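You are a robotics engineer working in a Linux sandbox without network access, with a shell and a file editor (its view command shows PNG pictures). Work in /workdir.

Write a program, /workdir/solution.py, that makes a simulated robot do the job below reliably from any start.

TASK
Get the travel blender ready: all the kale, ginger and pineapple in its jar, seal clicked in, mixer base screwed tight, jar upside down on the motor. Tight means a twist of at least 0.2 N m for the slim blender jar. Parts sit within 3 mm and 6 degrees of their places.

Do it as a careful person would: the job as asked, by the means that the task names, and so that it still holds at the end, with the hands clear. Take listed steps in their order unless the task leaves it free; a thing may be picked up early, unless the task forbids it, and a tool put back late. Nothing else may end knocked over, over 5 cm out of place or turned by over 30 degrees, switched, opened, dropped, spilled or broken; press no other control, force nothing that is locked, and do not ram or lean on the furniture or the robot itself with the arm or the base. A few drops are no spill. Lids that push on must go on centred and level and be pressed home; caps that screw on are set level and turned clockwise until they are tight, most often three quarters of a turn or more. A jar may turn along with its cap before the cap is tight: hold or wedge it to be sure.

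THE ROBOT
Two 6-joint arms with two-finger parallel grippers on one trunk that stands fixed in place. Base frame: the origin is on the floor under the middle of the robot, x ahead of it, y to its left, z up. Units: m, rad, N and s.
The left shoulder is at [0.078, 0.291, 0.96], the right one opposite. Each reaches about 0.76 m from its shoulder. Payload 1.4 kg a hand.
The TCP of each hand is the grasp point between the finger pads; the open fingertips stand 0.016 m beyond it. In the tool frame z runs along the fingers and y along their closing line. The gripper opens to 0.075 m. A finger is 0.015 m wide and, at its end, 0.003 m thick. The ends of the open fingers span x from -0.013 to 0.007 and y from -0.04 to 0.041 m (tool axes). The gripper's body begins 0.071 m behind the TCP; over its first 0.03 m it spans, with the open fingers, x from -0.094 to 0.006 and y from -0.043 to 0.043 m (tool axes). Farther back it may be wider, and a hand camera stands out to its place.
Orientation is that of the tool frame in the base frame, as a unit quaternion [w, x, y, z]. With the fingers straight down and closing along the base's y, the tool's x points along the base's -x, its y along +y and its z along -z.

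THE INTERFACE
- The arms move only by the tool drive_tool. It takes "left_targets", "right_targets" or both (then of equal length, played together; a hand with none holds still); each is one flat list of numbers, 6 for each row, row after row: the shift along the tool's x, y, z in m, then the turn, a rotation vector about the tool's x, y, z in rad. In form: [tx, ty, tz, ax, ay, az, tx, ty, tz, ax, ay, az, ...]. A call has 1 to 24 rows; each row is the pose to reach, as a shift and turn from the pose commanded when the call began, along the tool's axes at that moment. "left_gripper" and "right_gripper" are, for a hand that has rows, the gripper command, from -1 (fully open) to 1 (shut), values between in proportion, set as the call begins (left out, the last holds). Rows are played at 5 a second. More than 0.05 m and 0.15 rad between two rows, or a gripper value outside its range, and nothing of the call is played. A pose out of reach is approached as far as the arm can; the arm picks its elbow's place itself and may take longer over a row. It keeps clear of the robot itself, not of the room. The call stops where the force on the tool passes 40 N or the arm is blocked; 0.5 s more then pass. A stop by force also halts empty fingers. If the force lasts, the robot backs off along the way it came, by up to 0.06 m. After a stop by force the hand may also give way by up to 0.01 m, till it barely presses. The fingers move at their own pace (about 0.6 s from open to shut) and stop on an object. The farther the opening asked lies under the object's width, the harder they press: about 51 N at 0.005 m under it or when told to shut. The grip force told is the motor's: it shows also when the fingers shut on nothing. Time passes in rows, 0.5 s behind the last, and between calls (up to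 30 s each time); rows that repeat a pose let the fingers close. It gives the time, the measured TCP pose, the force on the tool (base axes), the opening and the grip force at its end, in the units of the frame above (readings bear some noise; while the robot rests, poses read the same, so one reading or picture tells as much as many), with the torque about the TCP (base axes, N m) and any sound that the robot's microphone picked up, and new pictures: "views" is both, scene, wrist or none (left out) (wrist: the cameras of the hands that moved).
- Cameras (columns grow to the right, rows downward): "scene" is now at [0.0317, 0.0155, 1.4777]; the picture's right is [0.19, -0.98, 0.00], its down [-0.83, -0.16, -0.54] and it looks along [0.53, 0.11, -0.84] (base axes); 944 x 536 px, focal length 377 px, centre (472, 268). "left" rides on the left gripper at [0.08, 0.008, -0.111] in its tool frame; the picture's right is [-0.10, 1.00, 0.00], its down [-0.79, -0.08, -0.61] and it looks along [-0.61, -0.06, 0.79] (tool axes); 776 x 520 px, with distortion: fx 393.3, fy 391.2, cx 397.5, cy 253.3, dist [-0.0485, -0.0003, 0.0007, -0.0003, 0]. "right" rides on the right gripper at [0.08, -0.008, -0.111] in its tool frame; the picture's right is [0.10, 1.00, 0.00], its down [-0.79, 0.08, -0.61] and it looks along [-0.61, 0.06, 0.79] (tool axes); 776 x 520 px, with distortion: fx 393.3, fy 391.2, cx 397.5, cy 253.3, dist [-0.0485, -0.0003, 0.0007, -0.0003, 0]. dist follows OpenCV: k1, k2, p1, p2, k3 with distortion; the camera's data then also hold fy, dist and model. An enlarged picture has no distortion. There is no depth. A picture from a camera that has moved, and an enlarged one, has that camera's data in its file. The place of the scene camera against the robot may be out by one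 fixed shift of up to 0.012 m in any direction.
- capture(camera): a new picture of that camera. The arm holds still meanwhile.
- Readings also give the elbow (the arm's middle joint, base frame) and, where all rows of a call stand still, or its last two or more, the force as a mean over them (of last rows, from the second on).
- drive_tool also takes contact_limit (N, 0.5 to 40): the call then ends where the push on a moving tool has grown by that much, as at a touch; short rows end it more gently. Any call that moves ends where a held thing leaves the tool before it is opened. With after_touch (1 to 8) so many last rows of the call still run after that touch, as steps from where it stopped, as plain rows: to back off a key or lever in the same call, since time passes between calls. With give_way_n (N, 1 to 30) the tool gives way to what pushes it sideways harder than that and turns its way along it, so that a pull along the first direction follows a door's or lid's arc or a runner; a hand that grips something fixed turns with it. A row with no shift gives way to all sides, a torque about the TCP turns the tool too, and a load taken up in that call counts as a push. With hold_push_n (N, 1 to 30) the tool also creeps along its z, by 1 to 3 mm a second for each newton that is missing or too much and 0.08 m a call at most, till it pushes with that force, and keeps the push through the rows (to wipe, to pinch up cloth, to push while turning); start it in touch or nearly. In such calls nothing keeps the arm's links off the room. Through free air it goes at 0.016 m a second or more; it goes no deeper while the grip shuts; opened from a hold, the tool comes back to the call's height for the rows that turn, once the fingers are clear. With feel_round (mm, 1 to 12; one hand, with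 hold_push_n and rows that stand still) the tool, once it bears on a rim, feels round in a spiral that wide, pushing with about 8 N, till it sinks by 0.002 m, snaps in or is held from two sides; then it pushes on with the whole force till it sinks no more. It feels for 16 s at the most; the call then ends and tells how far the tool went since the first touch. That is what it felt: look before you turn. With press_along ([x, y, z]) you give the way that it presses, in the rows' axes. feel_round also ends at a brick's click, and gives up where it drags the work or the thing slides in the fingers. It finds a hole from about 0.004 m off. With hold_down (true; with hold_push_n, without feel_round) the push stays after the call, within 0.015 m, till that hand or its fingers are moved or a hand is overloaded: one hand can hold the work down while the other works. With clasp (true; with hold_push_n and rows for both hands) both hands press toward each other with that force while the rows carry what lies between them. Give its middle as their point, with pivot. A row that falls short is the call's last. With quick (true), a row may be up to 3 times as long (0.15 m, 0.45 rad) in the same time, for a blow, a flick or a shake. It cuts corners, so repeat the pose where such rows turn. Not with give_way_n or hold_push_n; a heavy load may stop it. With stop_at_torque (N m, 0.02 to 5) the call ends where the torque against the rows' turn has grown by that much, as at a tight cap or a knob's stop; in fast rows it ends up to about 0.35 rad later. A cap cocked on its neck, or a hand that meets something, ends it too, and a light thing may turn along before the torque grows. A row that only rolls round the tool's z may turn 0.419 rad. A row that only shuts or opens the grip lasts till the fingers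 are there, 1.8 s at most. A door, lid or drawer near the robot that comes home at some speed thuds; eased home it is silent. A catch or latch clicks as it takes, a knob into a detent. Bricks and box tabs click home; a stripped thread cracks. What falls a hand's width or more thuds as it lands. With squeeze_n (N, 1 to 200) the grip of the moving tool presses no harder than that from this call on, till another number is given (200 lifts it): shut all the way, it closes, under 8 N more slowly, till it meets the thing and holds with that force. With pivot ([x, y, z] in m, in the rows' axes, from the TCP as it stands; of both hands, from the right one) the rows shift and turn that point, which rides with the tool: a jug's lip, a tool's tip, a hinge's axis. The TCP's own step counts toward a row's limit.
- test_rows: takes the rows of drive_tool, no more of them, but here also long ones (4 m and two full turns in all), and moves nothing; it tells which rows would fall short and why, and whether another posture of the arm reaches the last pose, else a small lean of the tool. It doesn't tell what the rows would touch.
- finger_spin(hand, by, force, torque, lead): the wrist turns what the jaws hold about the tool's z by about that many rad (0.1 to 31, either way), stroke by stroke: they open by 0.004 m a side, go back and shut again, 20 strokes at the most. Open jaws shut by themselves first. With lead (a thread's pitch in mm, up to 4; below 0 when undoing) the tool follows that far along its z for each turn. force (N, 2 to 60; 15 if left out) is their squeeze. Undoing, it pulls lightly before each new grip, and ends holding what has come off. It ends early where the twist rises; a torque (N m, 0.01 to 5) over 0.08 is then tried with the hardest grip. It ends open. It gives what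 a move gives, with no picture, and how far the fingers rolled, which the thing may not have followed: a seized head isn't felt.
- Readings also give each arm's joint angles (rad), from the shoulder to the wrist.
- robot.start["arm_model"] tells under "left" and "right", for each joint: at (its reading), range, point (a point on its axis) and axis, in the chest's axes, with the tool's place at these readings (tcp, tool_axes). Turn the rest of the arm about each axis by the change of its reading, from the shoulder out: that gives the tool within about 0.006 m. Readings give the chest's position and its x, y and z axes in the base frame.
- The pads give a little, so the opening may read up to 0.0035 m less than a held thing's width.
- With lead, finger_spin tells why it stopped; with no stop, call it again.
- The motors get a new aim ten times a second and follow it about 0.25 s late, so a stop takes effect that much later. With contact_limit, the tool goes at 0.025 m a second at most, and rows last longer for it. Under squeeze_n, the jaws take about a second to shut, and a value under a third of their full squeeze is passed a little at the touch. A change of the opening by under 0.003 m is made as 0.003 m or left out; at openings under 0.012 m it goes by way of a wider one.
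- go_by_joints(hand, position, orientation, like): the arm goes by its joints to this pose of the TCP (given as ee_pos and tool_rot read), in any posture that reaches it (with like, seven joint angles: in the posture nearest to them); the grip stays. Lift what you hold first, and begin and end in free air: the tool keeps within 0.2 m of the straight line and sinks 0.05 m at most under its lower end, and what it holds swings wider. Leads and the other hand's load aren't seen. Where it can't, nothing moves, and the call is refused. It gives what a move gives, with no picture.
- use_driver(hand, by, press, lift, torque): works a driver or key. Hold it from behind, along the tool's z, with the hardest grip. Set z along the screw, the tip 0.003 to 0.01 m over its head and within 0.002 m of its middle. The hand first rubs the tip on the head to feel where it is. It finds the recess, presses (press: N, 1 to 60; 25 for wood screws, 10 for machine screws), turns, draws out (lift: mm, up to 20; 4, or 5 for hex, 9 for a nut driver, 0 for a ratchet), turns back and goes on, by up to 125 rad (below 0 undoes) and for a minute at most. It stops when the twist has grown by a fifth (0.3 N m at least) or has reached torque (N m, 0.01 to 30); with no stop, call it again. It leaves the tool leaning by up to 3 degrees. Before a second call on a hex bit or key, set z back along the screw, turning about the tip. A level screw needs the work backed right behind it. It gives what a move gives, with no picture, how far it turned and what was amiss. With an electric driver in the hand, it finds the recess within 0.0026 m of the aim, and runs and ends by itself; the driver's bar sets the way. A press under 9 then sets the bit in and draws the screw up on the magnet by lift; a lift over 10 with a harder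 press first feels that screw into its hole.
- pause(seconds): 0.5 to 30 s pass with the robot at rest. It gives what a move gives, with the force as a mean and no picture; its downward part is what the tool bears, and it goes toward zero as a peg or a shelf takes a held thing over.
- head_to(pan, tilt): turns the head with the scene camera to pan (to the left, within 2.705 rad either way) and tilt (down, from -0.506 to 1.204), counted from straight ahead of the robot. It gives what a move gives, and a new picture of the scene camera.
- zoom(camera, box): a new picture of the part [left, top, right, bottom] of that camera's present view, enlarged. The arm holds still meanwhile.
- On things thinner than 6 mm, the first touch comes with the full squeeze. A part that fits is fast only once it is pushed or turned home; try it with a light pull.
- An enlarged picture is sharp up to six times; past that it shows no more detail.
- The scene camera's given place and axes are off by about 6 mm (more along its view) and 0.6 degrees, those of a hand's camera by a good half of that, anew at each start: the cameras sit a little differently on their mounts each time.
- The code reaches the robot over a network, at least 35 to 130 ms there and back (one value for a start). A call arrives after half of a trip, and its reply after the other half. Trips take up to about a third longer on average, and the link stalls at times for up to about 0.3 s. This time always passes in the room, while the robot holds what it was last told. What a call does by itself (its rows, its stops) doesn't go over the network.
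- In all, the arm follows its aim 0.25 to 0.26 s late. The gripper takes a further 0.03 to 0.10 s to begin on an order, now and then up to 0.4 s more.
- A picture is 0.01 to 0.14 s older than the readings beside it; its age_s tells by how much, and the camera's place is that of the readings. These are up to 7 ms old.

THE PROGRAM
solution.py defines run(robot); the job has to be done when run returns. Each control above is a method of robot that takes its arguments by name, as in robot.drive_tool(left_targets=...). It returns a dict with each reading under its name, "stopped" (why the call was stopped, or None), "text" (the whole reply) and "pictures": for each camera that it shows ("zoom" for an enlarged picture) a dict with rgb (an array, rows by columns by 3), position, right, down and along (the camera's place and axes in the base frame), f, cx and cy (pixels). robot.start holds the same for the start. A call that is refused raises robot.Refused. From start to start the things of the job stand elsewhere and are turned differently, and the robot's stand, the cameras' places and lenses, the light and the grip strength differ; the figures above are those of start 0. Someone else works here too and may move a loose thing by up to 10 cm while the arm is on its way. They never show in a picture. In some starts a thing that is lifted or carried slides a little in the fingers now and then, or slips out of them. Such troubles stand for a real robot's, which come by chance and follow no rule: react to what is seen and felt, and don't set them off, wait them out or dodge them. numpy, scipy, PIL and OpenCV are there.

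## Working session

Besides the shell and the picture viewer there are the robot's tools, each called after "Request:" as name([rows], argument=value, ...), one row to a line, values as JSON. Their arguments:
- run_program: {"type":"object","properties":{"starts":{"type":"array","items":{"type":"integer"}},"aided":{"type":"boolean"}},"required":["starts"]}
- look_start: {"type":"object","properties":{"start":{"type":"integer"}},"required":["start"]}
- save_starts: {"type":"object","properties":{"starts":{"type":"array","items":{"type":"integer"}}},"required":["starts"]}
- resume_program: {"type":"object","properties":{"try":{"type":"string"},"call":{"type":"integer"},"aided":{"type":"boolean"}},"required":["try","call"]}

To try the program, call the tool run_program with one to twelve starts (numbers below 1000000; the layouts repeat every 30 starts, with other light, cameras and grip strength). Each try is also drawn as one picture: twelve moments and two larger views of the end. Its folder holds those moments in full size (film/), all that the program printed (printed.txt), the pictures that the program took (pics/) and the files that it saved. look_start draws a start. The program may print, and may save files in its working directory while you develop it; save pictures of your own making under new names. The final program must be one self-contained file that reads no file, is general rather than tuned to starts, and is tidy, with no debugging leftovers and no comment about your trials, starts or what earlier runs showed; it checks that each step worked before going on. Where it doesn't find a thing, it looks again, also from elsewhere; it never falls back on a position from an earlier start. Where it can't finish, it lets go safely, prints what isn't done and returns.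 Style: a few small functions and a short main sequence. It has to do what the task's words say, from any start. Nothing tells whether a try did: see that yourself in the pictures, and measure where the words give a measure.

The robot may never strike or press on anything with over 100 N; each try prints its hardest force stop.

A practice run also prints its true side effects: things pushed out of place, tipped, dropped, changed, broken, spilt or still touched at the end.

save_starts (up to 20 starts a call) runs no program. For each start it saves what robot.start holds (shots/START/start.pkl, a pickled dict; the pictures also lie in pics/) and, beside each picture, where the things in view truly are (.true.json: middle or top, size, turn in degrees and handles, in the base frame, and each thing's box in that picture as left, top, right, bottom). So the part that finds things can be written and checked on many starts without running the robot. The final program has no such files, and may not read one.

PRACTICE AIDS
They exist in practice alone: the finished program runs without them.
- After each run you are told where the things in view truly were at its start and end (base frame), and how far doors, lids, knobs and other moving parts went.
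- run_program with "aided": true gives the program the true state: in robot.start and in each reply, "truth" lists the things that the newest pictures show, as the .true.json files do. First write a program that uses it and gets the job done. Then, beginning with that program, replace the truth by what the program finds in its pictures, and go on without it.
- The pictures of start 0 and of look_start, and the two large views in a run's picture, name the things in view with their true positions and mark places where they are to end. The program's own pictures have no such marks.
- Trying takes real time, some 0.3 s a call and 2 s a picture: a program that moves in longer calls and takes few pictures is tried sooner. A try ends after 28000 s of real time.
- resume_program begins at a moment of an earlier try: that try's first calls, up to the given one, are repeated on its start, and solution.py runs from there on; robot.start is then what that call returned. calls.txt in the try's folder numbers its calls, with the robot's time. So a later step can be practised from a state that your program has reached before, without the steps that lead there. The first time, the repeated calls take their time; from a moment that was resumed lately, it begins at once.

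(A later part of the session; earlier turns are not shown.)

```bash
cd /workdir/dev; cat p6_motion.py p7_looking.py
```

```text
# ---------------------------------------------------------------- moving without touching anything

# Spheres (x, y, z, radius) round a finger, from its pad outward, and round the hand and the links of the arm.
FINGER = np.array([[0.003, 0.002, 0.0135, 0.0025], [-0.003, 0.002, 0.0135, 0.0025], [-0.002, 0.003, 0.002, 0.007], [-0.001, 0.005, -0.013, 0.007],
                   [-0.013, 0.004, -0.013, 0.007], [-0.004, 0.008, -0.028, 0.01], [-0.022, 0.007, -0.028, 0.01], [-0.006, 0.014, -0.045, 0.013],
                   [-0.034, 0.012, -0.045, 0.013], [-0.006, 0.012, -0.063, 0.013], [-0.006, 0.032, -0.063, 0.013], [-0.035, 0.03, -0.063, 0.015],
                   [-0.056, 0.012, -0.061, 0.014], [-0.056, 0.03, -0.063, 0.014], [-0.078, 0.008, -0.065, 0.013], [-0.078, 0.028, -0.065, 0.013]])
PALM = np.array([[x, y, -0.082, 0.018] for x in (-0.01, -0.044, -0.078) for y in (-0.03, 0, 0.03)]
                + [[-0.078, 0, -0.1, 0.024], [-0.044, 0, -0.11, 0.037], [-0.044, 0, -0.14, 0.037], [0.01, 0, -0.121, 0.013],
                   [0.035, 0, -0.121, 0.013], [0.06, 0, -0.121, 0.013], [0.086, 0, -0.119, 0.021]])
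LINKS = (np.array([[0, 0, z, 0.05] for z in (0.1, 0.18, 0.264)]),
         np.array([[0, 0, z, 0.048] for z in (0.06, 0.12, 0.18, 0.252)]),
         np.array([[0, 0, 0.035, 0.042], [0, 0, 0.074, 0.045], [-0.04, 0, 0.074, 0.045], [-0.075, 0, 0.074, 0.043]]))
PLATFORM = box(np.eye(4), (-0.3, -0.43, 0.76), (0.162, 0.43, 0.875))
FOOD = {"kale": 3, "pineapple": 3, "ginger": 1}
SIZES = {"kale": (0.016, BITE), "ginger": (0.015, BITE), "pineapple": (0.016, BITE), "ring": (RING_R, RING_H), "rest": (0.052, REST),
         "base": (BASE_R, BASE_H), "jar": (JAR_R, JAR_H), "motor": (0.044, MOTOR_H), "blender": (JAR_R, BLENDER_H)}


class Thing:
    """Something to handle, with the pose of the middle of its foot: in the base frame or, while it is held, in the tool's."""

    def __init__(self, kind, T):
        self.kind, self.T, (self.radius, self.height) = kind, T, SIZES[kind]

    @property
    def at(self):
        return self.T[:3, 3]

    def box(self):
        return box(self.T, (-self.radius, -self.radius, 0), (self.radius, self.radius, self.height), self.radius)

    def spheres(self):
        r = min(self.height / 2, 0.012)
        points = lathe(*[(max(self.radius - r, 0), z) for z in np.linspace(r, self.height - r, int(self.height / 0.03) + 1)])[::8]
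        return np.c_[apply(self.T, points), np.full(len(points), r)]


def steps_along(hand, path, pace):
    """Postures along a path of postures, so close together that each can be a row."""
    steps = []
    for a, b in zip(path, path[1:]):
        moves = chain(hand, np.linspace(a, b, 9))[-1]
        size = 8 * (norm(offset(moves[1:], moves[:-1]).reshape(-1, 2, 3)) / [0.13, 0.04]).max()
        steps += list(np.linspace(a, b, int(max(size, abs(b - a).max() / 0.18) / pace) + 2)[1:])
    return steps


class Rig:
    """The robot, with its calibration and what it knows of the things round it."""

    def __init__(self, robot):
        self.robot, self.state = robot, dict(robot.start)
        mounts = {hand: inv(chain(hand, self.q(hand))[-1]) @ camera_pose(robot.start["pictures"][hand]) for hand in SIDE}
        self.calibration = Calibration(None, mounts)
        self.room, self.head, self.lens, self.wood, self.heard = None, None, None, {}, ""
        self.things, self.doubted, self.held = [], [], dict.fromkeys(SIDE)
        self.expected = {"motor": 1, "jar": 1, "base": 1, "ring": 1, **FOOD}

    def do(self, control, **arguments):
        try:
            reply = getattr(self.robot, control)(**arguments)
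        except self.robot.Refused as refusal:
            raise Failed(f"{control} was refused: {refusal}") from refusal
        self.state.update(reply)
        self.heard += str(reply.get("heard", ""))
        return reply

    def all(self, *kinds):
        return [thing for thing in self.things if thing.kind in kinds]

    def the(self, *kinds):
        return self.all(*kinds)[0]

    def q(self, hand):
        return np.delete(self.state[hand + "_joint angles"], 2)

    def tool(self, hand):
        return self.calibration.links(hand, self.q(hand))[-1]

    def carried(self, hand):
        """The pose of the held thing in the base frame."""
        return self.tool(hand) @ self.held[hand].T

    def opening(self, hand):
        return self.state[hand + "_opening"]

    def holds(self, hand):
        return self.held[hand] is not None and self.opening(hand) > GRIPS[self.held[hand].kind].width / 2

    def spheres(self, hand, q, opening=None, ignore=()):
        """The centres and radii of the spheres round an arm and its load at the postures q."""
        finger = FINGER + [0, (self.opening(hand) if opening is None else opening) / 2, 0, 0]
        load = [self.held[hand].spheres()] if self.held[hand] not in (None, *ignore) else []
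        parts = [*LINKS, np.concatenate([PALM, finger, finger * [1, -1, 1, 1], *load])]
        centres = [apply(T, part[:, :3]) for T, part in zip(self.calibration.links(hand, q), parts)]
        return np.concatenate(centres, -2), np.concatenate(parts)[:, 3]

    def gaps(self, hand, q, opening=None, ignore=(), other=None):
        """How far each sphere keeps from everything, with the other arm where it is or at `other`; and the radii."""
        points, radii = self.spheres(hand, q, opening, ignore)
        boxes = [self.room.table, self.room.board, PLATFORM, *self.room.boxes] + [t.box() for t in self.things if t not in ignore]
        others, sizes = self.spheres(OTHER[hand], self.q(OTHER[hand]) if other is None else other, None, ignore)
        squares = norm(points)[..., None] ** 2 + norm(others)[..., None, :] ** 2 - 2 * points @ np.swapaxes(others, -1, -2)
        return np.min([box_distance(points, *b) for b in boxes] + [(np.sqrt(abs(squares)) - sizes).min(-1)], 0) - radii, radii

    def clearance(self, hand, q):
        return self.gaps(hand, q)[0].min(-1)

    def ease(self, hand, poses):
        """How far the joints keep from their limits at all the poses in each column: 1 at best, below 0 out of reach."""
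        return np.minimum(self.calibration.joints(hand, np.array(poses))[1].min(0) / 0.2, 1)

    def comfort(self, hand, poses, opening=None, ignore=(), other=PARK, limit=1.0):
        """Like `ease`, but also counts the room round the arm. Only some hundred of the likeliest columns are rated."""
        score = np.minimum(self.ease(hand, poses), limit)
        tried = np.argsort(-score - RANDOM.uniform(0, 0.5 * np.clip(score.max(), 0, 1), len(score)))[:250]
        rated, other = np.full(len(score), -99.0), np.broadcast_to(other, (len(score), 6))[tried]
        for stage in poses:
            gaps, radii = self.gaps(hand, self.calibration.joints(hand, stage[tried])[0], opening, ignore, other)
            score[tried] = np.minimum(score[tried], (gaps / np.minimum(0.7 * radii, 0.02)).min(-1))
        rated[tried] = score[tried]
        return rated

    def route(self, hand, goal):
        """A short, free path of postures to the goal."""
        start = self.q(hand)
        needed = np.minimum(self.clearance(hand, np.array([start, goal])), 0.018) - 0.003

        def is_free(a, b):
            q = np.linspace(a, b, int(abs(b - a).max() / 0.025) + 2)
            rising = [least + 0.04 * norm(q - end) for least, end in zip(needed, (start, goal))]
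            return all(self.clearance(hand, q) > np.minimum(0.015, np.minimum(*rising)))

        if is_free(start, goal):
            return [goal]
        swerve = RANDOM.normal(size=(400, 6)) * RANDOM.uniform(0.05, 0.6, (400, 1)) * [1, 1, 1, 0.2, 0.2, 0.2]
        swerve[:, 3] -= swerve[:, 1] + swerve[:, 2]
        stops = np.clip(start + RANDOM.uniform(-0.2, 1.2, (400, 1)).clip(0, 1) * (goal - start) + swerve, LOW, HIGH)
        stops = stops[self.clearance(hand, stops) > 0.02]
        firsts, lasts = [], []
        for stop in sorted(stops, key=lambda q: norm(q - start) + norm(q - goal))[:120]:
            first, last = is_free(start, stop), is_free(stop, goal)
            firsts, lasts = firsts + [stop] * first, lasts + [stop] * last
            pairs = [(stop, b) for b in lasts[-6:] if first] + [(a, stop) for a in firsts[-6:] if last]
            for a, b in sorted(pairs, key=lambda pair: norm(pair[0] - pair[1])):
                if is_free(a, b):
                    return [a, goal] if a is b else [a, b, goal]
        raise Failed(f"there is no free way for the {hand} arm")

    def rows(self, hand, poses, opening=None, **options):
        """One call of drive_tool, with the poses given in the tool's own frame."""
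        options[hand + "_targets"] = np.c_[poses[:, :3, 3], rotvec(poses[:, :3, :3])].ravel().tolist()
        if opening is not None:
            options[hand + "_gripper"] = float(np.clip(1 - 2 * opening / FULL_OPENING, -1, 1))
        reply = self.do("drive_tool", **options)
        if "left the tool" in str(reply["stopped"]):
            self.held[hand] = None
            raise Failed(f"the {hand} hand lost its hold")
        return reply

    def follow(self, hand, path, pace=1.0, **options):
        """Drives through the postures; fails where the arm is stopped."""
        while len(path):
            steps = steps_along(hand, [self.q(hand), *path], pace)
            reply = self.rows(hand, inv(chain(hand, self.q(hand))[-1]) @ chain(hand, np.array(steps[:24]))[-1], **options)
            if reply["stopped"]:
                raise Failed(f"the {hand} arm was stopped: {reply['stopped']}")
            path, pace = steps[24:], 1.1

    def travel(self, hand, goal, opening=None):
        """Moves on a free path to a posture or a pose of the tool."""
        if opening is not None and abs(opening - self.opening(hand)) > 0.003:
            self.grip(hand, opening)
        self.follow(hand, self.route(hand, goal if goal.ndim == 1 else self.calibration.joints(hand, goal)[0]))

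    def line(self, hand, A, B):
        """The postures on the straight way from A to B."""
        q, margin = self.calibration.joints(hand, between(A, B, int((norm(offset(B, A).reshape(2, 3)) / [0.1, 0.02]).max()) + 1))
        if margin.min() < -0.03:
            raise Failed(f"the {hand} arm cannot reach")
        return q

    def move(self, hand, T, pace=1.0, within=None, **options):
        """Moves the tool straight to T and, if asked, corrects until it is within so many metres of it."""
        self.follow(hand, self.line(hand, self.tool(hand), T), pace, **options)
        for _ in range(3):
            if within and norm(offset(T, self.tool(hand)) * [0.1, 0.1, 0.1, 1, 1, 1]) > within:
                self.follow(hand, self.line(hand, self.tool(hand), T))

    def press(self, hand, force, rows=6, **options):
        """Lowers the tool till it bears down with that force."""
        return self.rows(hand, np.tile(np.eye(4), (rows, 1, 1)), hold_push_n=force, press_along=(-self.tool(hand)[2, :3]).tolist(), **options)

    def grip(self, hand, opening, force=200):
        self.rows(hand, np.eye(4)[None], opening, squeeze_n=force)
        return self.opening(hand)
# ---------------------------------------------------------------- looking

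SURE = {"kale": 0.68, "ginger": 0.55, "pineapple": 0.68, "ring": 0.5, "base": 0.35, "jar": 0.3, "blender": 0.3, "motor": 0.5}
OUTLOOKS = np.array([[0.04, 0.1, 1.72, 1.32, 0.96, 0.04], [0.39, 0.09, 1.53, 1.22, 1.44, -0.93], [0.51, -0.42, 2.21, 0.79, 1.71, -0.6],
                     [0.83, -0.07, 2.25, 0.39, 2.07, -1.36], [1.1, 0.75, 1.19, 1.28, 2.3, -1.55], [0.88, 0.39, 1.19, 1.3, 1.74, 1.52],
                     [0.27, 0.44, 1.49, 1.06, 1.15, 1.03], [0.27, -0.24, 2.38, 0.39, 0.98, 1.68]])


def overview(rig):
    """A sharp picture of the whole table from the head."""
    wide = rig.lens = rig.do("capture", camera="scene")["pictures"]["scene"]
    size = 0.9 * wide["f"] * np.divide(wide["rgb"].shape[1::-1], wide["rgb"].shape[1])
    corners = [np.array([wide["cx"] - 0.75 * wide["f"], wide["cy"]]) + (size - 4) * (i, j) for i in (0, 1) for j in (-1, 0)]
    tiles = [rig.do("zoom", camera="scene", box=np.int32([*c, *(c + size)]).tolist())["pictures"]["zoom"] for c in corners]
    return View(stitch([wide] + tiles), rig.calibration.head())


def close_up(rig, thing):
    """An enlarged picture of a thing from the head."""
    x, y, z = apply(inv(rig.head.T) @ thing.T, [0, 0, thing.height / 2])
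    lens = rig.lens
    size = np.array(lens["rgb"].shape[1::-1])
    half = size / size[1] * lens["f"] * 0.14 / z
    middle = np.clip(lens["f"] * np.array([x, y]) / z + (lens["cx"], lens["cy"]), half, size - half)
    picture = rig.do("zoom", camera="scene", box=np.int32([*(middle - half), *(middle + half)]).tolist())["pictures"]["zoom"]
    return View(picture, rig.head.T, rig.head.wood)


def look(rig, hand):
    """A picture of the hand's camera, placed by the table's grain where enough of that shows."""
    picture, q = rig.do("capture", camera=hand)["pictures"][hand], rig.q(hand)
    view = View(picture, rig.calibration.camera(hand, q), rig.wood[hand])
    match = rig.calibration.add(hand, q, view, rig.head, rig.room)
    if match:
        view.T, rig.wood[hand] = rig.calibration.matched_camera(hand, *match), view.wood
    return view


def calibrate(rig):
    """Parks the arms, maps the table with the head camera and has both hands look at it from many sides."""
    for hand in SIDE:
        rig.follow(hand, [PARK], opening=FULL_OPENING)
    rig.calibration.nominal_head = camera_pose(rig.do("head_to", pan=0.0, tilt=1.0)["pictures"]["scene"])
    rig.head = overview(rig)
    rig.room, rig.wood = Room(rig.head), dict.fromkeys(SIDE, rig.head.wood)
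    for hand in SIDE:
        views = []
        for q in OUTLOOKS[rig.clearance(hand, OUTLOOKS) > 0.03]:
            rig.travel(hand, q)
            views.append(look(rig, hand))
        if len(rig.calibration.matches[hand]) < 4:
            raise Failed(f"the {hand} camera could not be matched to the table")
        rig.calibration.fingertips[hand] = find_fingertips(views, rig.calibration.mounts[hand])
        rig.travel(hand, PARK)
    rig.calibration.adjust()
    rig.calibration.fix_head()
    rig.head.T = rig.calibration.head()
    rig.room = Room(rig.head)


def park(rig, *hands):
    for hand in sorted(hands or SIDE, key=lambda hand: -rig.tool(hand)[2, 3]):
        if abs(rig.q(hand) - PARK).max() > 0.1:
            rig.travel(hand, PARK)


def in_sight(rig, eyes, spots):
    """Whether no tall thing stands between each spot and the eye."""
    rays = spots + 0.012 * UP + np.linspace(0, 0.24, 17)[:, None, None] * unit(eyes - spots)
    return np.all([rays[0, :, 2] > 0] + [box_distance(rays, *t.box()).min(0) > 0.008 for t in rig.things if t.height > 0.03], 0)


def in_view(rig, view, thing):
    """Whether a picture that was just taken shows nearly all of a thing."""
    points, eye = thing.spheres()[:, :3], view.T[:3, 3]
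    rays = np.linspace(points, eye + 0.04 * unit(points - eye), 80)
    gaps = [box_distance(rays, *t.box()) for t in rig.things if t is not thing and t.height > 0.02]
    for centres, radii in (rig.spheres(hand, rig.q(hand)) for hand in SIDE):
        gaps.append((norm(rays[:, :, None] - centres) - radii).min(-1))
    framed = abs(view.project(points) / view.rgb.shape[1::-1] - 0.5).max(1) < 0.46
    return np.mean(framed & (np.min(gaps, (0, 1)) > 0)) > 0.85


def viewpoints(rig):
    """Yields a picture from the head, then pictures from the hands: first those that show the most of what was hidden."""
    park(rig)
    rig.head = overview(rig)
    yield rig.head
    spots = rig.room.spots(0.012)
    spots = spots[~in_sight(rig, rig.head.T[:3, 3], spots)]
    shown = {}
    for hand in SIDE:
        for q in OUTLOOKS[rig.clearance(hand, OUTLOOKS) > 0.03]:
            T = rig.calibration.camera(hand, q)
            x, y, z = apply(inv(T), spots).T
            shown[hand, tuple(q)] = (abs(x) < 0.85 * z) & (abs(y + 0.33 * z) < 0.25 * z) & in_sight(rig, T[:3, 3], spots)
    while shown:
        hand, q = max(shown, key=lambda key: shown[key].sum())
        seen = shown.pop((hand, q))
        shown = {key: mask & ~seen for key, mask in shown.items()}
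        rig.travel(hand, np.array(q))
        view = look(rig, hand)
        rig.travel(hand, PARK)
        yield view


def measure(views, thing):
    """How sure the views are of a standing thing near its supposed place (1 or more: sure), and its pose by them."""
    shape = SHAPES[thing.kind]
    _, T = fit(views, shape, thing.T, [0, 0, 0.15 * (thing.kind in FOOD), 0.003, 0.003, 0])
    return max(contrast(view, shape, T, T[None])[0] for view in views) / SURE[thing.kind], T


def is_vacant(rig, thing):
    """Whether no known thing stands in the thing's place. The pale ginger is easily mistaken for the shadow beside something."""
    return all(norm((other.at - thing.at)[:2]) > other.radius + thing.radius + (0.008 if thing.kind == "ginger" and other.height > 0.03 else -0.012)
               for other in rig.things + rig.doubted if other.kind != "rest" or thing.kind == "ginger")


def sight(rig, view, kind, count, spots):
    """Adds what the view shows of a kind at the spots to the known things, till there are so many."""
    if kind in FOOD:
        spots = spots[in_sight(rig, view.T[:3, 3], spots)]
    if kind == "ring":
        spots = spots + REST * UP * np.all([spots[:, 2] > 0] + [norm(spots - rest.at) < 0.025 for rest in rig.all("rest")], 0)[:, None]
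    needed = SURE[kind] * (1.15 if kind in FOOD and view is not rig.head else 1)
    for score, T in search(view, kind, spots, count + 2 * (kind in FOOD), (0, np.pi / 2) if kind in FOOD else None):
        thing = Thing(kind, T)
        if score > needed and len(rig.all(kind)) < count and is_vacant(rig, thing):
            if view is rig.head or not in_view(rig, rig.head, thing) or measure([rig.head], thing)[0] > 0.75:
                rig.things.append(thing)
                rig.things += [Thing("rest", shift(*rig.room.surface(thing.at)))] * (kind == "ring" and not rig.all("rest"))


def survey(rig):
    """Finds anew all that should stand on the table."""
    rig.things = rig.all("rest")
    for view in viewpoints(rig):
        for kind, count in rig.expected.items():
            if len(rig.all(kind)) < count:
                sight(rig, view, kind, count, rig.room.surface(rig.room.spots()))
        missing = [kind for kind, count in rig.expected.items() if len(rig.all(kind)) < count]
        if not missing:
            return
    rig.doubted = []
    raise Failed(f"the {missing[0]} was not found")


def check_neighbours(rig, views, thing):
    for other in rig.all(*SURE):
        if other is not thing and norm(other.at - thing.at) < 0.2:
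            scores = [contrast(view, SHAPES[other.kind], other.T, other.T[None], 0.003)[0] for view in views if in_view(rig, view, other)]
            if scores and max(scores) < 0.35 * SURE[other.kind]:
                raise Failed(f"the {other.kind} has been moved")


def confirm(rig, hand, thing):
    """Measures a standing thing again from close by and gives the correction; fails if it or a neighbour has been moved."""
    views = [look(rig, hand), close_up(rig, thing)]
    check_neighbours(rig, views, thing)
    sure, T = measure(views[:1 + (thing.height > 0.1)], thing)
    if sure < 0.8:
        rig.doubted += [thing] * (thing.kind in FOOD)
        raise Failed(f"the {thing.kind} is not where it was seen")
    moved, thing.T = shift(*(T[:3, 3] - thing.at)), T
    return moved


def shows_ring(view, base):
    """Whether the ring's colour shows in the mouth of the base."""
    mouth = lathe(*[(r, BASE_H) for r in np.linspace(0.004, BASE_R, 8)])
    return view.sample("orange", apply(base.T, mouth)[None]).mean() > 0.06
```

```bash
cd /workdir/dev; cat p8_handling.py; cat p4_room.py
```

```text
# ---------------------------------------------------------------- taking, setting down and handing over

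FLIP = pose(rot([np.pi, 0, 0]))
BACK, LIFT = shift(z=-0.06), shift(z=0.04)
ANY_TURN, WORK_AREA = (-np.pi, np.pi), ((0.2, 0.55), (-0.35, 0.35))
Grip = namedtuple("Grip", "slants heights rolls depth opening squeeze width")
GRIPS = {"ring": Grip((0.1, 1.1), (0, 0), (-0.4, 0.4), 0.0165, 0.019, 12, 0.005),
         "base": Grip((0, 1.0), (0.02, 0.022), (0, 0), 0.006, FULL_OPENING, 30, 0.059),
         "jar": Grip((0.7, 1.6), (0.06, 0.12), (0, 0), 0.006, FULL_OPENING, 40, 0.059),
         "blender": Grip((0.7, 1.6), (0.075, 0.12), (0, 0), 0.006, FULL_OPENING, 45, 0.059),
         **dict.fromkeys(FOOD, Grip((0, 1.0), (0.0115, 0.015), (-1.8, 1.8), 0.009, 0.044, 4.5, 0.022))}


def choose(rate, *ranges):
    """Tries values within the ranges at random, then round the best ones. Gives what `rate` tells of the best: its score comes first."""
    low, high = np.transpose(ranges)
    tries = RANDOM.uniform(low, high, (2000 * len(ranges), len(ranges)))
    for spread in (0.07, 0.03, 0.012, 0.005, 0):
        results = rate(*tries.T)
        order = np.argsort(-results[0])
        if results[0].max() > 0.9 or results[0].max() < -60 * spread:
            break
        tries = np.r_[tries[order[:8]], tries[order[:8].repeat(24)] + spread * (high - low) * RANDOM.normal(size=(192, len(ranges)))].clip(low, high)
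    return [result[order[0]] for result in results]


def either_hand(rate, *ranges):
    """Like `choose`, for the hand that does it best, which is given right after the score."""
    (score, *results), hand = max(((choose(partial(rate, hand), *ranges), hand) for hand in SIDE), key=lambda found: found[0][0])
    return score, hand, *results


def insist(choice, what):
    if choice[0] <= 0:
        raise Failed(f"there is no room to {what}")
    return choice[1:]


def ways_to_hold(kind):
    return ANY_TURN, *GRIPS[kind][:3]


def hold(kind, heading, slant, height, roll):
    """Poses of the tool round a thing, in its own frame, and how well each is liked (below 0: the palm would touch it)."""
    T = pose(aim(heading, slant, roll * (kind in FOOD)), vector(0, 0, height)) @ shift(z=-GRIPS[kind].depth)
    liking = 1 - 0.15 * (slant - GRIPS[kind].slants[0]) * (kind != "jar") - 0.6 * abs(T[:, 2, 1])
    if kind == "pineapple":
        liking -= 0.5 * np.sin(2 * bearing(T[:, :3, 1])) ** 2
    if kind == "ring":
        wall = spin(heading + roll + np.sign(roll) * np.pi / 2)[:, :3, 0] * (RING_R + RING_HOLE) / 2
        T, liking = shift(*wall.T) @ shift(z=0.005 * np.sin(slant)) @ T, liking - abs(roll)
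    room = box_distance(apply(T, PALM[:, :3]), *Thing(kind, np.eye(4)).box()) - PALM[:, 3]
    return T, liking.clip(0.1) * np.sign(room.min(-1) - 0.004)


def reach(rig, hand, thing, liking, *places):
    """How well the hand can come to the grasps and lift the thing there, and can see a small thing before it takes it."""
    stages = [stage for G in places for stage in (G, G @ BACK, LIFT @ G)]
    if thing.height < 0.03:
        liking = liking * np.where(in_sight(rig, (stages[1] @ rig.calibration.mounts[hand])[:, :3, 3], thing.at), 1, 0.2)
    return rig.comfort(hand, stages, GRIPS[thing.kind].opening, [thing], limit=np.sign(liking)) * abs(liking)


def best_grasp(rig, hand, thing):
    def rate(*way):
        H, liking = hold(thing.kind, *way)
        return reach(rig, hand, thing, liking, thing.T @ H), thing.T @ H

    return choose(rate, *ways_to_hold(thing.kind))


def close_on(rig, hand, thing, G):
    """Goes the last of the way to the grasp G and shuts the fingers on the thing; gives its pose in the tool's frame."""
    grip = GRIPS[thing.kind]
    rig.move(hand, G @ shift(z=-0.006), 0.6, within=0.002)
    if thing.kind == "ring":
        rig.move(hand, shift(z=0.002) @ G, 0.4, within=0.001)
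        rig.press(hand, 2, 2)
        G = shift(z=max(rig.tool(hand)[2, 3] - G[2, 3], -0.003)) @ G
    rig.move(hand, G, 0.4, within=0.001)
    grasped = inv(rig.tool(hand)) @ thing.T
    if abs(rig.grip(hand, 0, grip.squeeze) - grip.width) > min(0.007, grip.width / 2):
        rig.grip(hand, grip.opening)
        rig.move(hand, G @ BACK, 0.6)
        raise Failed(f"the fingers did not close on the {thing.kind}")
    grasped[1, 3] = (inv(G) @ thing.T)[1, 3]
    return grasped


def grasp(rig, hand, thing, G):
    """Goes to a standing thing, looks at it once more and takes hold of it."""
    park(rig, OTHER[hand])
    rig.travel(hand, G @ BACK, GRIPS[thing.kind].opening)
    G = confirm(rig, hand, thing) @ G
    rig.held[hand], thing.T = thing, close_on(rig, hand, thing, G)
    rig.things.remove(thing)


def take(rig, hand, thing, G):
    grasp(rig, hand, thing, G)
    rig.move(hand, LIFT @ rig.tool(hand), 0.6)


def let_go(rig, hand, way=BACK):
    """Opens the fingers and draws them back."""
    thing, rig.held[hand] = rig.held[hand], None
    rig.grip(hand, GRIPS[thing.kind].opening)
    rig.move(hand, rig.tool(hand) @ way, 0.6)


def leave(rig, hand):
    """Lets go of a thing that stands on the table."""
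    thing, T = rig.held[hand], rig.carried(hand)
    thing.T = shift(*rig.room.surface(T[:3, 3])) @ spin(bearing(T[:3, 0]))
    rig.things.append(thing)
    let_go(rig, hand)


def set_down(rig, hand, G):
    rig.travel(hand, LIFT @ G)
    rig.move(hand, shift(z=0.005) @ G, 0.5, within=0.0015)
    rig.press(hand, 2)
    leave(rig, hand)


def footing(rig, thing, x, y):
    """The places on the table or the board, and how well the thing can stand at each: level, with room round it, in reach of both hands."""
    spots = rig.room.surface(vector(x, y, 0))
    room = np.min([box_distance(spots, *b) for b in rig.room.boxes + [t.box() for t in rig.things if t is not thing]], 0)
    far = norm(vector(x - 0.06, abs(y) + 0.3, 0))
    return spots, np.min([(rig.room.flat_round(spots) - 0.033) / 0.008, (room - 0.04) / 0.05, 0.75 + room, (0.66 - far) / 0.03], 0)


def relocate(rig, thing, spot):
    """Moves a thing to another place on the table."""
    def rate(hand, turn, *way):
        H, liking = hold(thing.kind, *way)
        here, there = thing.T @ H, shift(*spot) @ spin(turn) @ H
        return reach(rig, hand, thing, liking, here, there), here, there

    hand, here, there = insist(either_hand(rate, ANY_TURN, *ways_to_hold(thing.kind)), f"move the {thing.kind}")
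    take(rig, hand, thing, here)
    set_down(rig, hand, there)


def put_down(rig, hand):
    """Stands a held thing on a free place, either way up."""
    thing = rig.held[hand]

    def rate(x, y, turn):
        spots, limit = footing(rig, thing, x, y)
        G = shift(*spots.T) @ spin(turn) @ way_up @ inv(thing.T)
        return rig.comfort(hand, [G, G @ BACK, LIFT @ G], GRIPS[thing.kind].opening, [thing], limit=limit), G

    way_up = np.eye(4) if thing.T[2, 2] < 0.2 else shift(z=thing.height) @ FLIP
    foot = rig.carried(hand)[:3, 3]
    if abs(foot - rig.room.surface(foot))[2] < 0.006:
        return leave(rig, hand)
    set_down(rig, hand, *insist(choose(rate, *WORK_AREA, ANY_TURN), f"put the {thing.kind} down"))


def draw_back(rig, hand):
    """Takes an empty hand out of whatever it is near, and parks it."""
    if rig.state[hand + "_finger_force"] > 2:
        rig.grip(hand, rig.opening(hand) + 0.016)
    back = rig.tool(hand) @ shift(z=-0.04)
    if rig.clearance(hand, rig.q(hand)) < 0.01 and rig.ease(hand, [back]) > 0:
        rig.move(hand, back, 0.6)
    park(rig, hand)


def free_hands(rig):
    """Parks the empty hands and puts down what is still held."""
    rig.do("pause", seconds=1)
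    for hand in SIDE:
        if not rig.holds(hand):
            rig.held[hand] = None
            draw_back(rig, hand)
    for hand in SIDE:
        if rig.held[hand]:
            put_down(rig, hand)


def hand_over(rig, giver, new_hold):
    """The other hand takes the held thing, with a hold given in the thing's frame and free to turn about its axis."""
    taker, thing = OTHER[giver], rig.held[giver]

    def rate(x, y, z, heading, slant, roll, turn):
        takes = pose(aim(-SIDE[taker] * heading, slant, roll), vector(x, y, z))
        gives = takes @ inv(thing.T @ spin(turn) @ new_hold)
        comfort = rig.comfort(giver, [gives, gives @ BACK], FULL_OPENING, limit=rig.ease(taker, [takes, takes @ BACK]))
        comfort = rig.comfort(taker, [takes, takes @ BACK], FULL_OPENING, [thing], rig.calibration.joints(giver, gives)[0], comfort)
        return comfort * (1.84 - z - 0.3 * abs(np.sum(takes[:, :3, 1] * gives[:, :3, 1], 1))), gives, takes, spin(turn) @ new_hold

    choice = choose(rate, (0.27, 0.48), (-0.12, 0.12), (0.84, 1.05), (0.3, 2.0), (0.2, 1.8), (-1.7, 1.7), ANY_TURN)
    gives, takes, new_hold = insist(choice, f"hand the {thing.kind} over")
    rig.travel(giver, gives)
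    rig.travel(taker, takes @ BACK, FULL_OPENING)
    offered = Thing(thing.kind, rig.tool(giver) @ thing.T)
    rig.held[taker] = Thing(thing.kind, close_on(rig, taker, offered, offered.T @ new_hold))
    let_go(rig, giver)
    park(rig, giver)


def fetch(rig, hand, thing, new_hold):
    """Gets a thing into the hand with that hold: directly if it can, else by way of the other hand."""
    def rate(turn):
        G = thing.T @ spin(turn) @ new_hold
        return reach(rig, hand, thing, np.ones(len(G)), G), G

    score, G = choose(rate, ANY_TURN)
    if score > 0.3:
        return take(rig, hand, thing, G)
    if best_grasp(rig, OTHER[hand], thing)[0] < 0.3:
        take(rig, hand, thing, *insist(best_grasp(rig, hand, thing), f"take the {thing.kind}"))
        put_down(rig, hand)
    take(rig, OTHER[hand], thing, *insist(best_grasp(rig, OTHER[hand], thing), f"take the {thing.kind}"))
    hand_over(rig, OTHER[hand], new_hold)
# ---------------------------------------------------------------- the table and what stands round it

MAP_LOW, MAP_HIGH, MAP_STEP = (0.1, -0.8), (1.0, 0.7), 0.0015


def box(T, low, high, corner=0.0):
    """A box with rounded upright edges, by its corners in the frame T: the way into its own frame, its half size, the rounding."""
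    return inv(T @ shift(*np.add(low, high) / 2)), np.subtract(high, low) / 2, corner


def box_distance(points, into, half, corner):
    local = (into[:3, :3] @ points.reshape(-1, 3).T + into[:3, 3:]).reshape(3, *points.shape[:-1])
    x, y, z = abs(local[0]) - half[0] + corner, abs(local[1]) - half[1] + corner, abs(local[2]) - half[2]
    level = np.sqrt(x.clip(0) ** 2 + y.clip(0) ** 2) + np.maximum(x, y).clip(max=0) - corner
    return np.sqrt(level.clip(0) ** 2 + z.clip(0) ** 2) + np.maximum(level, z).clip(max=0)


def largest(mask):
    _, labels, stats, _ = cv2.connectedComponentsWithStats(mask.astype(np.uint8))
    return labels == 1 + np.r_[stats[1:, 4], 0].argmax()


def grain(light, mask, fine, coarse):
    """The pattern of the wood between two scales."""
    mask = mask.astype(np.float32)
    fine, coarse = (blur(light * mask, s) / (blur(mask, s) + 1e-4) for s in (fine, coarse))
    return np.tanh((fine - coarse) / 0.03) * mask


def plank_direction(points, pattern):
    """The heading across the planks: seen from there the pattern lines up best."""
    headings = np.arange(-1.2, 1.2, 0.004)
    lines = [np.bincount(np.int32((points[:, :2] @ [np.cos(h), np.sin(h)] + 2) / 0.003), pattern) for h in headings]
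    return headings[np.argmax([np.sum(line ** 2) for line in lines])]


def find_leaflets(feet, frame):
    """Boxes for the leaning leaflets, from points where paper starts behind wood."""
    boxes = []
    while len(feet) > 40 and len(boxes) < 4:
        turns = frame @ spin(np.arange(-0.4, 0.4, 0.01))
        depth = np.rint(apply(inv(turns), feet)[..., 0] / 0.006).astype(int)
        votes = np.array([np.bincount(d.clip(0, 299), minlength=300) for d in depth])
        k, at = np.unravel_index(votes.argmax(), votes.shape)
        if votes[k, at] < 40:
            break
        ends = np.percentile(apply(inv(turns[k]), feet[depth[k] == at])[:, 1], [2, 98])
        sheet = turns[k] @ shift(at * 0.006) @ pose(rot([0, 0.45, 0]))
        boxes.append(box(sheet, (-0.003, ends[0] - 0.02, 0), (0.2, ends[1] + 0.02, 0.3)))
        feet = feet[abs(depth[k] - at) > 3]
    return boxes


class Room:
    """The table, the walls, the leaflets, the pack and the chopping board, as the head camera shows them."""

    def __init__(self, view):
        ground = grid(MAP_LOW, MAP_HIGH, MAP_STEP)
        wood = view.sample("wood", ground) > 0.9
        top = largest(grow(grow(wood, -4), 4))
        pattern = grain(view.sample("light", ground), top, 1.5, 8)
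        self.frame = shift(z=TABLE) @ spin(plank_direction(ground[top][::3], pattern[top][::3]))
        (self.front, right), (back, _) = np.percentile(apply(inv(self.frame), ground[top])[:, :2], [0.02, 99.98], 0)
        self.table = box(self.frame, (self.front, right, -0.2), (back, 2, 0))
        self.boxes = [box(self.frame, (-2, right - 0.5, -1), (2, right - 0.003, 2)), box(self.frame, (back, -2, -1), (2, 2, 2))]
        inside = box_distance(ground - 0.1 * UP, *self.table) < -0.004
        grey = grow(grow(view.sample("grey", ground) > 0.5, -8), 8)
        before = view.sample("grey", ground - 0.012 * self.frame[:3, 0]) < 0.3
        self.boxes += find_leaflets(ground[grey & ~grow(grey, -1) & before & inside], self.frame)
        pack = ground[largest(view.sample("yellow", ground + 0.036 * UP) * inside * self.is_open(ground) > 1)]
        if len(pack) > 900:
            (x, y), size, angle = cv2.minAreaRect(pack[:, :2].astype(np.float32))
            half = np.add(size, 0.03) / 2
            self.boxes.append(box(shift(x, y, TABLE) @ spin(np.radians(angle)), (*-half, 0), (*half, 0.038)))
        self.board = self.find_board(view)
        self.wood_round = cv2.distanceTransform(np.uint8(grow(grow(top, 12), -12)), cv2.DIST_L2, 3) * MAP_STEP
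        self.ground = self.surface(ground).astype(np.float32)
        self.bare = inside & (abs(box_distance(ground, *self.board)) > 0.012) & self.is_open(ground)

    def is_open(self, points):
        """Whether the points of the table's plane lie on it, clear of what stands there for good."""
        clear = np.min([box_distance(points, *b) for b in self.boxes], 0) > 0.008
        return clear & (box_distance(points - 0.1 * UP, *self.table) < 0)

    def find_board(self, view):
        spots = self.spots(0.003, 0.07)
        yaw = bearing(self.frame[:3, 1])
        _, T = search(view, "board", spots[spots[:, 0] < 0.65], 5, (yaw - 0.2, yaw + 0.2))[0]
        return box(T, (-0.115, -0.075, -0.1), (0.115, 0.075, BOARD), 0.015)

    def spots(self, step=0.004, margin=0.01):
        """Places where something may stand."""
        points = grid(MAP_LOW, MAP_HIGH, step).reshape(-1, 3)
        return points[self.is_open(points) & (box_distance(points - 0.1 * UP, *self.table) < -margin)]

    def flat_round(self, points):
        """How far bare, level wood reaches round the points."""
        cells = np.clip(np.int32((points[..., :2] - MAP_LOW) / MAP_STEP), 0, np.subtract(self.wood_round.shape, 1))
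        points = points * [1, 1, 0] + (TABLE - 0.045) * UP
        edges = abs(box_distance(points, *self.board)), -box_distance(points - 0.055 * UP, *self.table) - 0.02
        return np.min([*edges, self.wood_round[cells[..., 0], cells[..., 1]]], 0)

    def surface(self, points):
        """The points moved down or up onto the table or the board."""
        points = points * [1, 1, 0] + TABLE * UP
        return points + (box_distance(points, *self.board) < 0)[..., None] * BOARD * UP
```

```bash
cd /workdir/dev; cat p9_steps.py
```

```text
# ---------------------------------------------------------------- the food

BASE_HOLD = shift(z=0.008)
ON_JAR = shift(z=BLENDER_H) @ FLIP
STROKE = 1.6


def best_drop(rig, hand):
    """The pose of the tool that holds a piece just over the jar's mouth."""
    def rate(heading, slant, height):
        G = shift(*rig.the("jar").at) @ hold("kale", heading, slant, JAR_H + height, 0)[0]
        return rig.comfort(hand, [G, LIFT @ G], GRIPS["kale"].opening) * (1.2 - 15 * height - 0.15 * slant), G

    return choose(rate, ANY_TURN, (0, 0.9), (0.012, 0.022))


def screwing(rig, spots, limit, holder, turn, *way):
    """The comfort of screwing at the spots, the grasps that hold the jar and the poses at which the other hand's strokes begin."""
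    H, liking = hold("blender", *way)
    holds, firsts = shift(*spots.T) @ H, shift(*spots.T) @ spin(turn) @ ON_JAR @ BASE_HOLD
    strokes = [firsts @ spin(angle) for angle in np.linspace(0, STROKE, 4)] + [LIFT @ firsts, LIFT @ firsts @ spin(STROKE)]
    ignore = [*rig.all("jar", "blender", "base", *FOOD), *rig.held.values()]
    limit = np.minimum(np.minimum(limit, np.sign(liking)), rig.ease(OTHER[holder], strokes))
    comfort = rig.comfort(holder, [holds, holds @ BACK], FULL_OPENING, ignore, limit=limit)
    return rig.comfort(OTHER[holder], strokes, FULL_OPENING, ignore, rig.calibration.joints(holder, holds)[0], comfort), holds, firsts


def best_screwing(rig, jar):
    return either_hand(partial(screwing, rig, jar.at, 1.0), ANY_TURN, *ways_to_hold("blender"))


def bring_jar(rig, jar, away_from=()):
    """Stands the jar where both hands can work at it."""
    def rate(holder, x, y, *rest):
        spots, limit = footing(rig, jar, x, y)
        limit = np.min([limit] + [norm(spots - other.at) / 0.2 - 0.4 for other in away_from], 0)
        return screwing(rig, spots, limit, holder, *rest)[0], spots

    relocate(rig, jar, insist(either_hand(rate, *WORK_AREA, ANY_TURN, *ways_to_hold("blender")), "stand the jar")[1])
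    survey(rig)


def next_piece(rig):
    """A piece of food that is easy to take or else the easiest, with the grasp and the hand for it."""
    choices = []
    for hand, piece in sorted(product(SIDE, rig.all(*FOOD)), key=lambda pair: norm(pair[1].at - [0.1, 0.3 * SIDE[pair[0]], TABLE])):
        choices.append((*best_grasp(rig, hand, piece), hand, piece))
        if choices[-1][0] > 0.8:
            break
    return max(choices, key=lambda choice: choice[0])


def put_in(rig, G, hand, piece):
    """Drops a piece of food into the jar."""
    jar = rig.the("jar")
    (drop,) = insist(best_drop(rig, hand), "reach over the jar")
    rig.expected[piece.kind] = len(rig.all(piece.kind))
    take(rig, hand, piece, G)
    try:
        rig.travel(hand, LIFT @ drop)
        drop = confirm(rig, hand, jar) @ drop
        rig.move(hand, drop, 0.6, within=0.0012)
        let_go(rig, hand, inv(drop) @ LIFT @ drop)
    finally:
        let_go_over_jar = not rig.holds(hand) and norm((rig.tool(hand) - drop)[:2, 3]) < 0.06
        rig.expected[piece.kind] -= int(let_go_over_jar)


def look_for_strays(rig):
    """Looks round the jar for pieces that missed it, and keeps those that a hand can get at."""
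    spots = rig.room.surface(rig.room.spots())
    for _, view in zip(range(2), viewpoints(rig)):
        for kind, count in FOOD.items():
            sight(rig, view, kind, count, spots[norm(spots - rig.the("jar").at) < 0.2])
    for piece in rig.all(*FOOD):
        if max(best_grasp(rig, hand, piece)[0] for hand in SIDE) <= 0:
            print(f"Something like {piece.kind} lies out of reach beside the jar.")
            rig.things.remove(piece)


def fill_jar(rig):
    if min(best_screwing(rig, rig.the("jar"))[0], *(best_drop(rig, hand)[0] for hand in SIDE)) < 0.4:
        bring_jar(rig, rig.the("jar"))
    for _ in range(12):
        if not rig.all(*FOOD):
            look_for_strays(rig)
        if not rig.all(*FOOD):
            return
        score, *choice = next_piece(rig)
        if score > 0:
            put_in(rig, *choice)
        else:
            bring_jar(rig, rig.the("jar"), rig.all(*FOOD))
    raise Failed("food is left on the table")

# ---------------------------------------------------------------- the seal


def over_base(at, heading, slant, height, behind=0.0):
    """The pose of the tool with the lowest corners of the fingertips so high over the rim of a base that stands there."""
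    return shift(*(at + BASE_H * UP).T) @ spin(heading) @ pose(aim(0, slant), vector(-behind, 0, height)) @ shift(x=-0.005 * (slant > 0), z=-0.016)


def sealing(rig, at, limit, hand, heading, side):
    """How well the hand can sweep over the rim in two directions and press into the bore; and these directions."""
    across = heading + np.sign(side) * np.pi / 2
    stages = [over_base(at, way, 0, height) for way in (heading, across) for height in (0, 0.04)] + [over_base(at, heading, 0.22, -0.014, 0.007)]
    return rig.comfort(hand, stages, 0.07, rig.all("base"), limit=limit), heading, across


def best_sealing(rig, base):
    return either_hand(partial(sealing, rig, base.at, 1.0), ANY_TURN, (-1, 1))


def bring_base(rig, base):
    """Stands the base where the seal can be pressed in."""
    def rate(hand, x, y, *rest):
        spots, limit = footing(rig, base, x, y)
        return sealing(rig, spots, limit, hand, *rest)[0], spots

    relocate(rig, base, insist(either_hand(rate, *WORK_AREA, ANY_TURN, (-1, 1)), "stand the base")[1])


def lay_seal(rig):
    """Takes the ring by its wall and lets it go on the rim of the base."""
    ring, base = rig.the("ring"), rig.the("base")

    def rate(hand, turn, heading, slant, height, roll):
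        (H, liking), (settled, _) = hold("ring", heading, slant, height, roll), hold("ring", heading, slant, height, roll * 1e-6)
        here, there = ring.T @ H, shift(*base.at) @ shift(z=BASE_H + 0.0035) @ spin(turn) @ settled
        return rig.comfort(hand, [here, here @ BACK, there, LIFT @ there], GRIPS["ring"].opening, [ring, base, *rig.all("rest")]) * liking, here, there

    hand, here, there = insist(either_hand(rate, ANY_TURN, *ways_to_hold("ring")), "move the ring")
    grasp(rig, hand, ring, here)
    rig.expected["ring"] = 0
    rig.move(hand, rig.tool(hand) @ shift(z=-0.04), 0.6)
    rig.travel(hand, LIFT @ there)
    G = confirm(rig, hand, base) @ there
    G = shift(*(base.at - (G @ ring.T)[:3, 3])[:2]) @ G
    rig.move(hand, shift(z=0.006) @ G, 0.5, within=0.001)
    rig.move(hand, G, 0.4, within=0.001)
    rig.held[hand] = None
    rig.grip(hand, 0.014)
    rig.move(hand, LIFT @ G, 0.5)


def sweep_rim(rig, hand, base, heading):
    """Shuts the fingers just over the rim, so that a ring that hangs on it drops in."""
    rig.move(hand, over_base(base.at, heading, 0, 0.02), opening=0.072)
    for height in np.arange(-0.0025, 0.008, 0.0015):
        rig.move(hand, over_base(base.at, heading, 0, height), 0.5, within=0.0008)
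        passed = rig.grip(hand, 0.049, 5) < 0.056
        rig.grip(hand, 0.068)
        if passed:
            break
    rig.move(hand, over_base(base.at, heading, 0, 0.025))


def press_seal(rig):
    """Centres the ring and presses it down the bore, with a fingertip on either side, till it clicks."""
    base = rig.the("base")
    hand, heading, across = insist(best_sealing(rig, base), "press the seal in")
    park(rig, OTHER[hand])
    rig.travel(hand, over_base(base.at, across, 0, 0.04))
    confirm(rig, hand, base)
    if not shows_ring(look(rig, hand), base):
        rig.expected["ring"] = 1
        raise Failed("the ring is not on the base")
    sweep_rim(rig, hand, base, across)
    sweep_rim(rig, hand, base, heading)
    rig.move(hand, over_base(base.at, heading, 0.22, 0.03, 0.007), opening=0.041)
    confirm(rig, hand, base)
    rig.move(hand, over_base(base.at, heading, 0.22, 0.002, 0.007), 0.5, within=0.0007)
    for force in (10, 16, 22):
        if "snap" not in rig.heard:
            rig.press(hand, force, 14)
    rig.grip(hand, 0.0378)
    rig.move(hand, over_base(base.at, heading, 0.22, 0.04, 0.007), 0.5)


def fit_seal(rig):
    if "snap" not in rig.heard:
        if best_sealing(rig, rig.the("base"))[0] < 0.4:
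            bring_base(rig, rig.the("base"))
        if rig.all("ring"):
            lay_seal(rig)
        press_seal(rig)
    if "snap" not in rig.heard:
        raise Failed("the seal did not click")

# ---------------------------------------------------------------- the base and the motor


def seat(rig, hand, G, depth):
    """Lowers a held thing into a socket of that depth, in which the tool is at G. If it lands on the rim, feels for the opening."""
    rig.move(hand, shift(z=depth + 0.008) @ G, 0.5, within=0.0008)
    for options in ({}, {"feel_round": 12}):
        rig.press(hand, 5, 14, **options)
        print("seat", options, (rig.tool(hand)[:3, 3] - G[:3, 3]) * 1000)
        if rig.tool(hand)[2, 3] - G[2, 3] < 0.6 * depth:
            return
    rig.move(hand, shift(z=depth + 0.02) @ G, 0.5)
    raise Failed(f"the {rig.held[hand].kind} did not go home")


def is_tight(rig, hand):
    """Twists on in small steps, till both wrists feel twice the twist that is asked for."""
    for _ in range(3):
        reply = rig.rows(hand, spin([0.05] * 3))
        print("twist", reply[hand + "_wrist_torque"], reply[OTHER[hand] + "_wrist_torque"])
        if min(reply[hand + "_wrist_torque"][2], -reply[OTHER[hand] + "_wrist_torque"][2]) > 0.45:
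            return True
    return False


def stroke(rig, hand, **options):
    """Turns the base clockwise as far as the wrist goes, and lets go of it; tells whether it came tight."""
    before = rig.tool(hand)
    q = rig.calibration.joints(hand, rig.tool(hand) @ spin(np.linspace(0, STROKE, 21)[1:]))[0]
    stopped = rig.rows(hand, inv(chain(hand, rig.q(hand))[-1]) @ chain(hand, q)[-1], stop_at_torque=0.35, **options)["stopped"]
    print("stroke", -offset(rig.tool(hand), before)[2], stopped)
    tight = stopped and is_tight(rig, hand)
    rig.grip(hand, FULL_OPENING)
    rig.move(hand, shift(z=0.032) @ rig.tool(hand))
    return tight


def set_base_on(rig, hand, G):
    """Sets the base level on the jar that the other hand holds, with the tool near G. From then on the two are one thing."""
    base, jar = rig.held[hand], rig.held[OTHER[hand]]
    seat(rig, hand, G @ inv(BASE_HOLD) @ spin(bearing((BASE_HOLD @ base.T)[:3, 0])) @ inv(base.T), 0.012)
    rig.held = {hand: None, OTHER[hand]: Thing("blender", jar.T)}
    rig.expected = {"motor": 1, "blender": 1}


def screw_base(rig):
    """One hand holds the jar on the table while the other turns the base, stroke by stroke."""
    if best_screwing(rig, rig.the("jar", "blender"))[0] < 0.2:
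        bring_jar(rig, rig.the("jar", "blender"))
    jar = rig.the("jar", "blender")
    spot, (holder, steady, first) = jar.at, insist(best_screwing(rig, jar), "screw the base on")
    turner = OTHER[holder]
    if rig.all("base"):
        fetch(rig, turner, rig.the("base"), BASE_HOLD)
    grasp(rig, holder, jar, steady)
    rig.travel(turner, shift(z=0.045) @ first)
    for _ in range(10):
        G, options = shift(*(rig.carried(holder)[:3, 3] - spot)[:2]) @ first, {}
        if rig.held[turner]:
            set_base_on(rig, turner, G)
            options = {"hold_push_n": 4}
        else:
            rig.move(turner, shift(z=0.03) @ G, within=0.002, opening=FULL_OPENING)
            rig.move(turner, G, 0.6, within=0.0015)
            rig.grip(turner, 0, GRIPS["base"].squeeze)
        if stroke(rig, turner, **options):
            park(rig, turner)
            return leave(rig, holder)
    raise Failed("the base did not come tight")


def mount(rig):
    """Hands the jar over so that it is held by its foot, and lowers its base into the motor."""
    blender, motor = rig.the("blender"), rig.the("motor")
    goal = shift(*motor.at) @ shift(z=MOTOR_H - WELL_DEPTH) @ ON_JAR

    def rate(hand, heading, slant):
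        H = pose(aim(heading, slant - np.pi), vector(0, 0, 0.022)) @ shift(z=-0.002)
        G = goal @ H
        return rig.comfort(hand, [G, G @ BACK, shift(z=0.06) @ G], FULL_OPENING, [blender]) * (1 - 0.2 * abs(slant - 0.4)), G, H

    hand, G, new_hold = insist(either_hand(rate, ANY_TURN, (0, 1.2)), "reach over the motor")
    fetch(rig, hand, blender, new_hold)
    rig.travel(hand, shift(z=0.06) @ G)
    blender = rig.held[hand]
    goal = confirm(rig, hand, motor) @ goal
    seat(rig, hand, goal @ spin(bearing((inv(goal) @ G @ blender.T)[:3, 0])) @ inv(blender.T), WELL_DEPTH)
    let_go(rig, hand)
    rig.things.append(Thing("blender", goal))
    park(rig)

# ---------------------------------------------------------------- the job


def attempt(rig, step):
    """Does a step, beginning anew with free hands and a fresh look whenever something goes wrong."""
    for _ in range(8):
        try:
            if step is not calibrate:
                free_hands(rig)
                survey(rig)
            step(rig)
            return True
        except Failed as failure:
            print(f"Trying again, since {failure}.")
    return False


def run(robot):
    rig = Rig(robot)
    steps = [(calibrate, "finding the table"), (fill_jar, "filling the jar"), (fit_seal, "clicking the seal in"),
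             (screw_base, "screwing the base tight"), (mount, "setting the jar on the motor")]
    while steps and attempt(rig, steps[0][0]):
        steps.pop(0)
    if steps:
        print("Not done: " + ", ".join(name for _, name in steps) + ".")
        if rig.room:
            with suppress(Failed):
                free_hands(rig)
```

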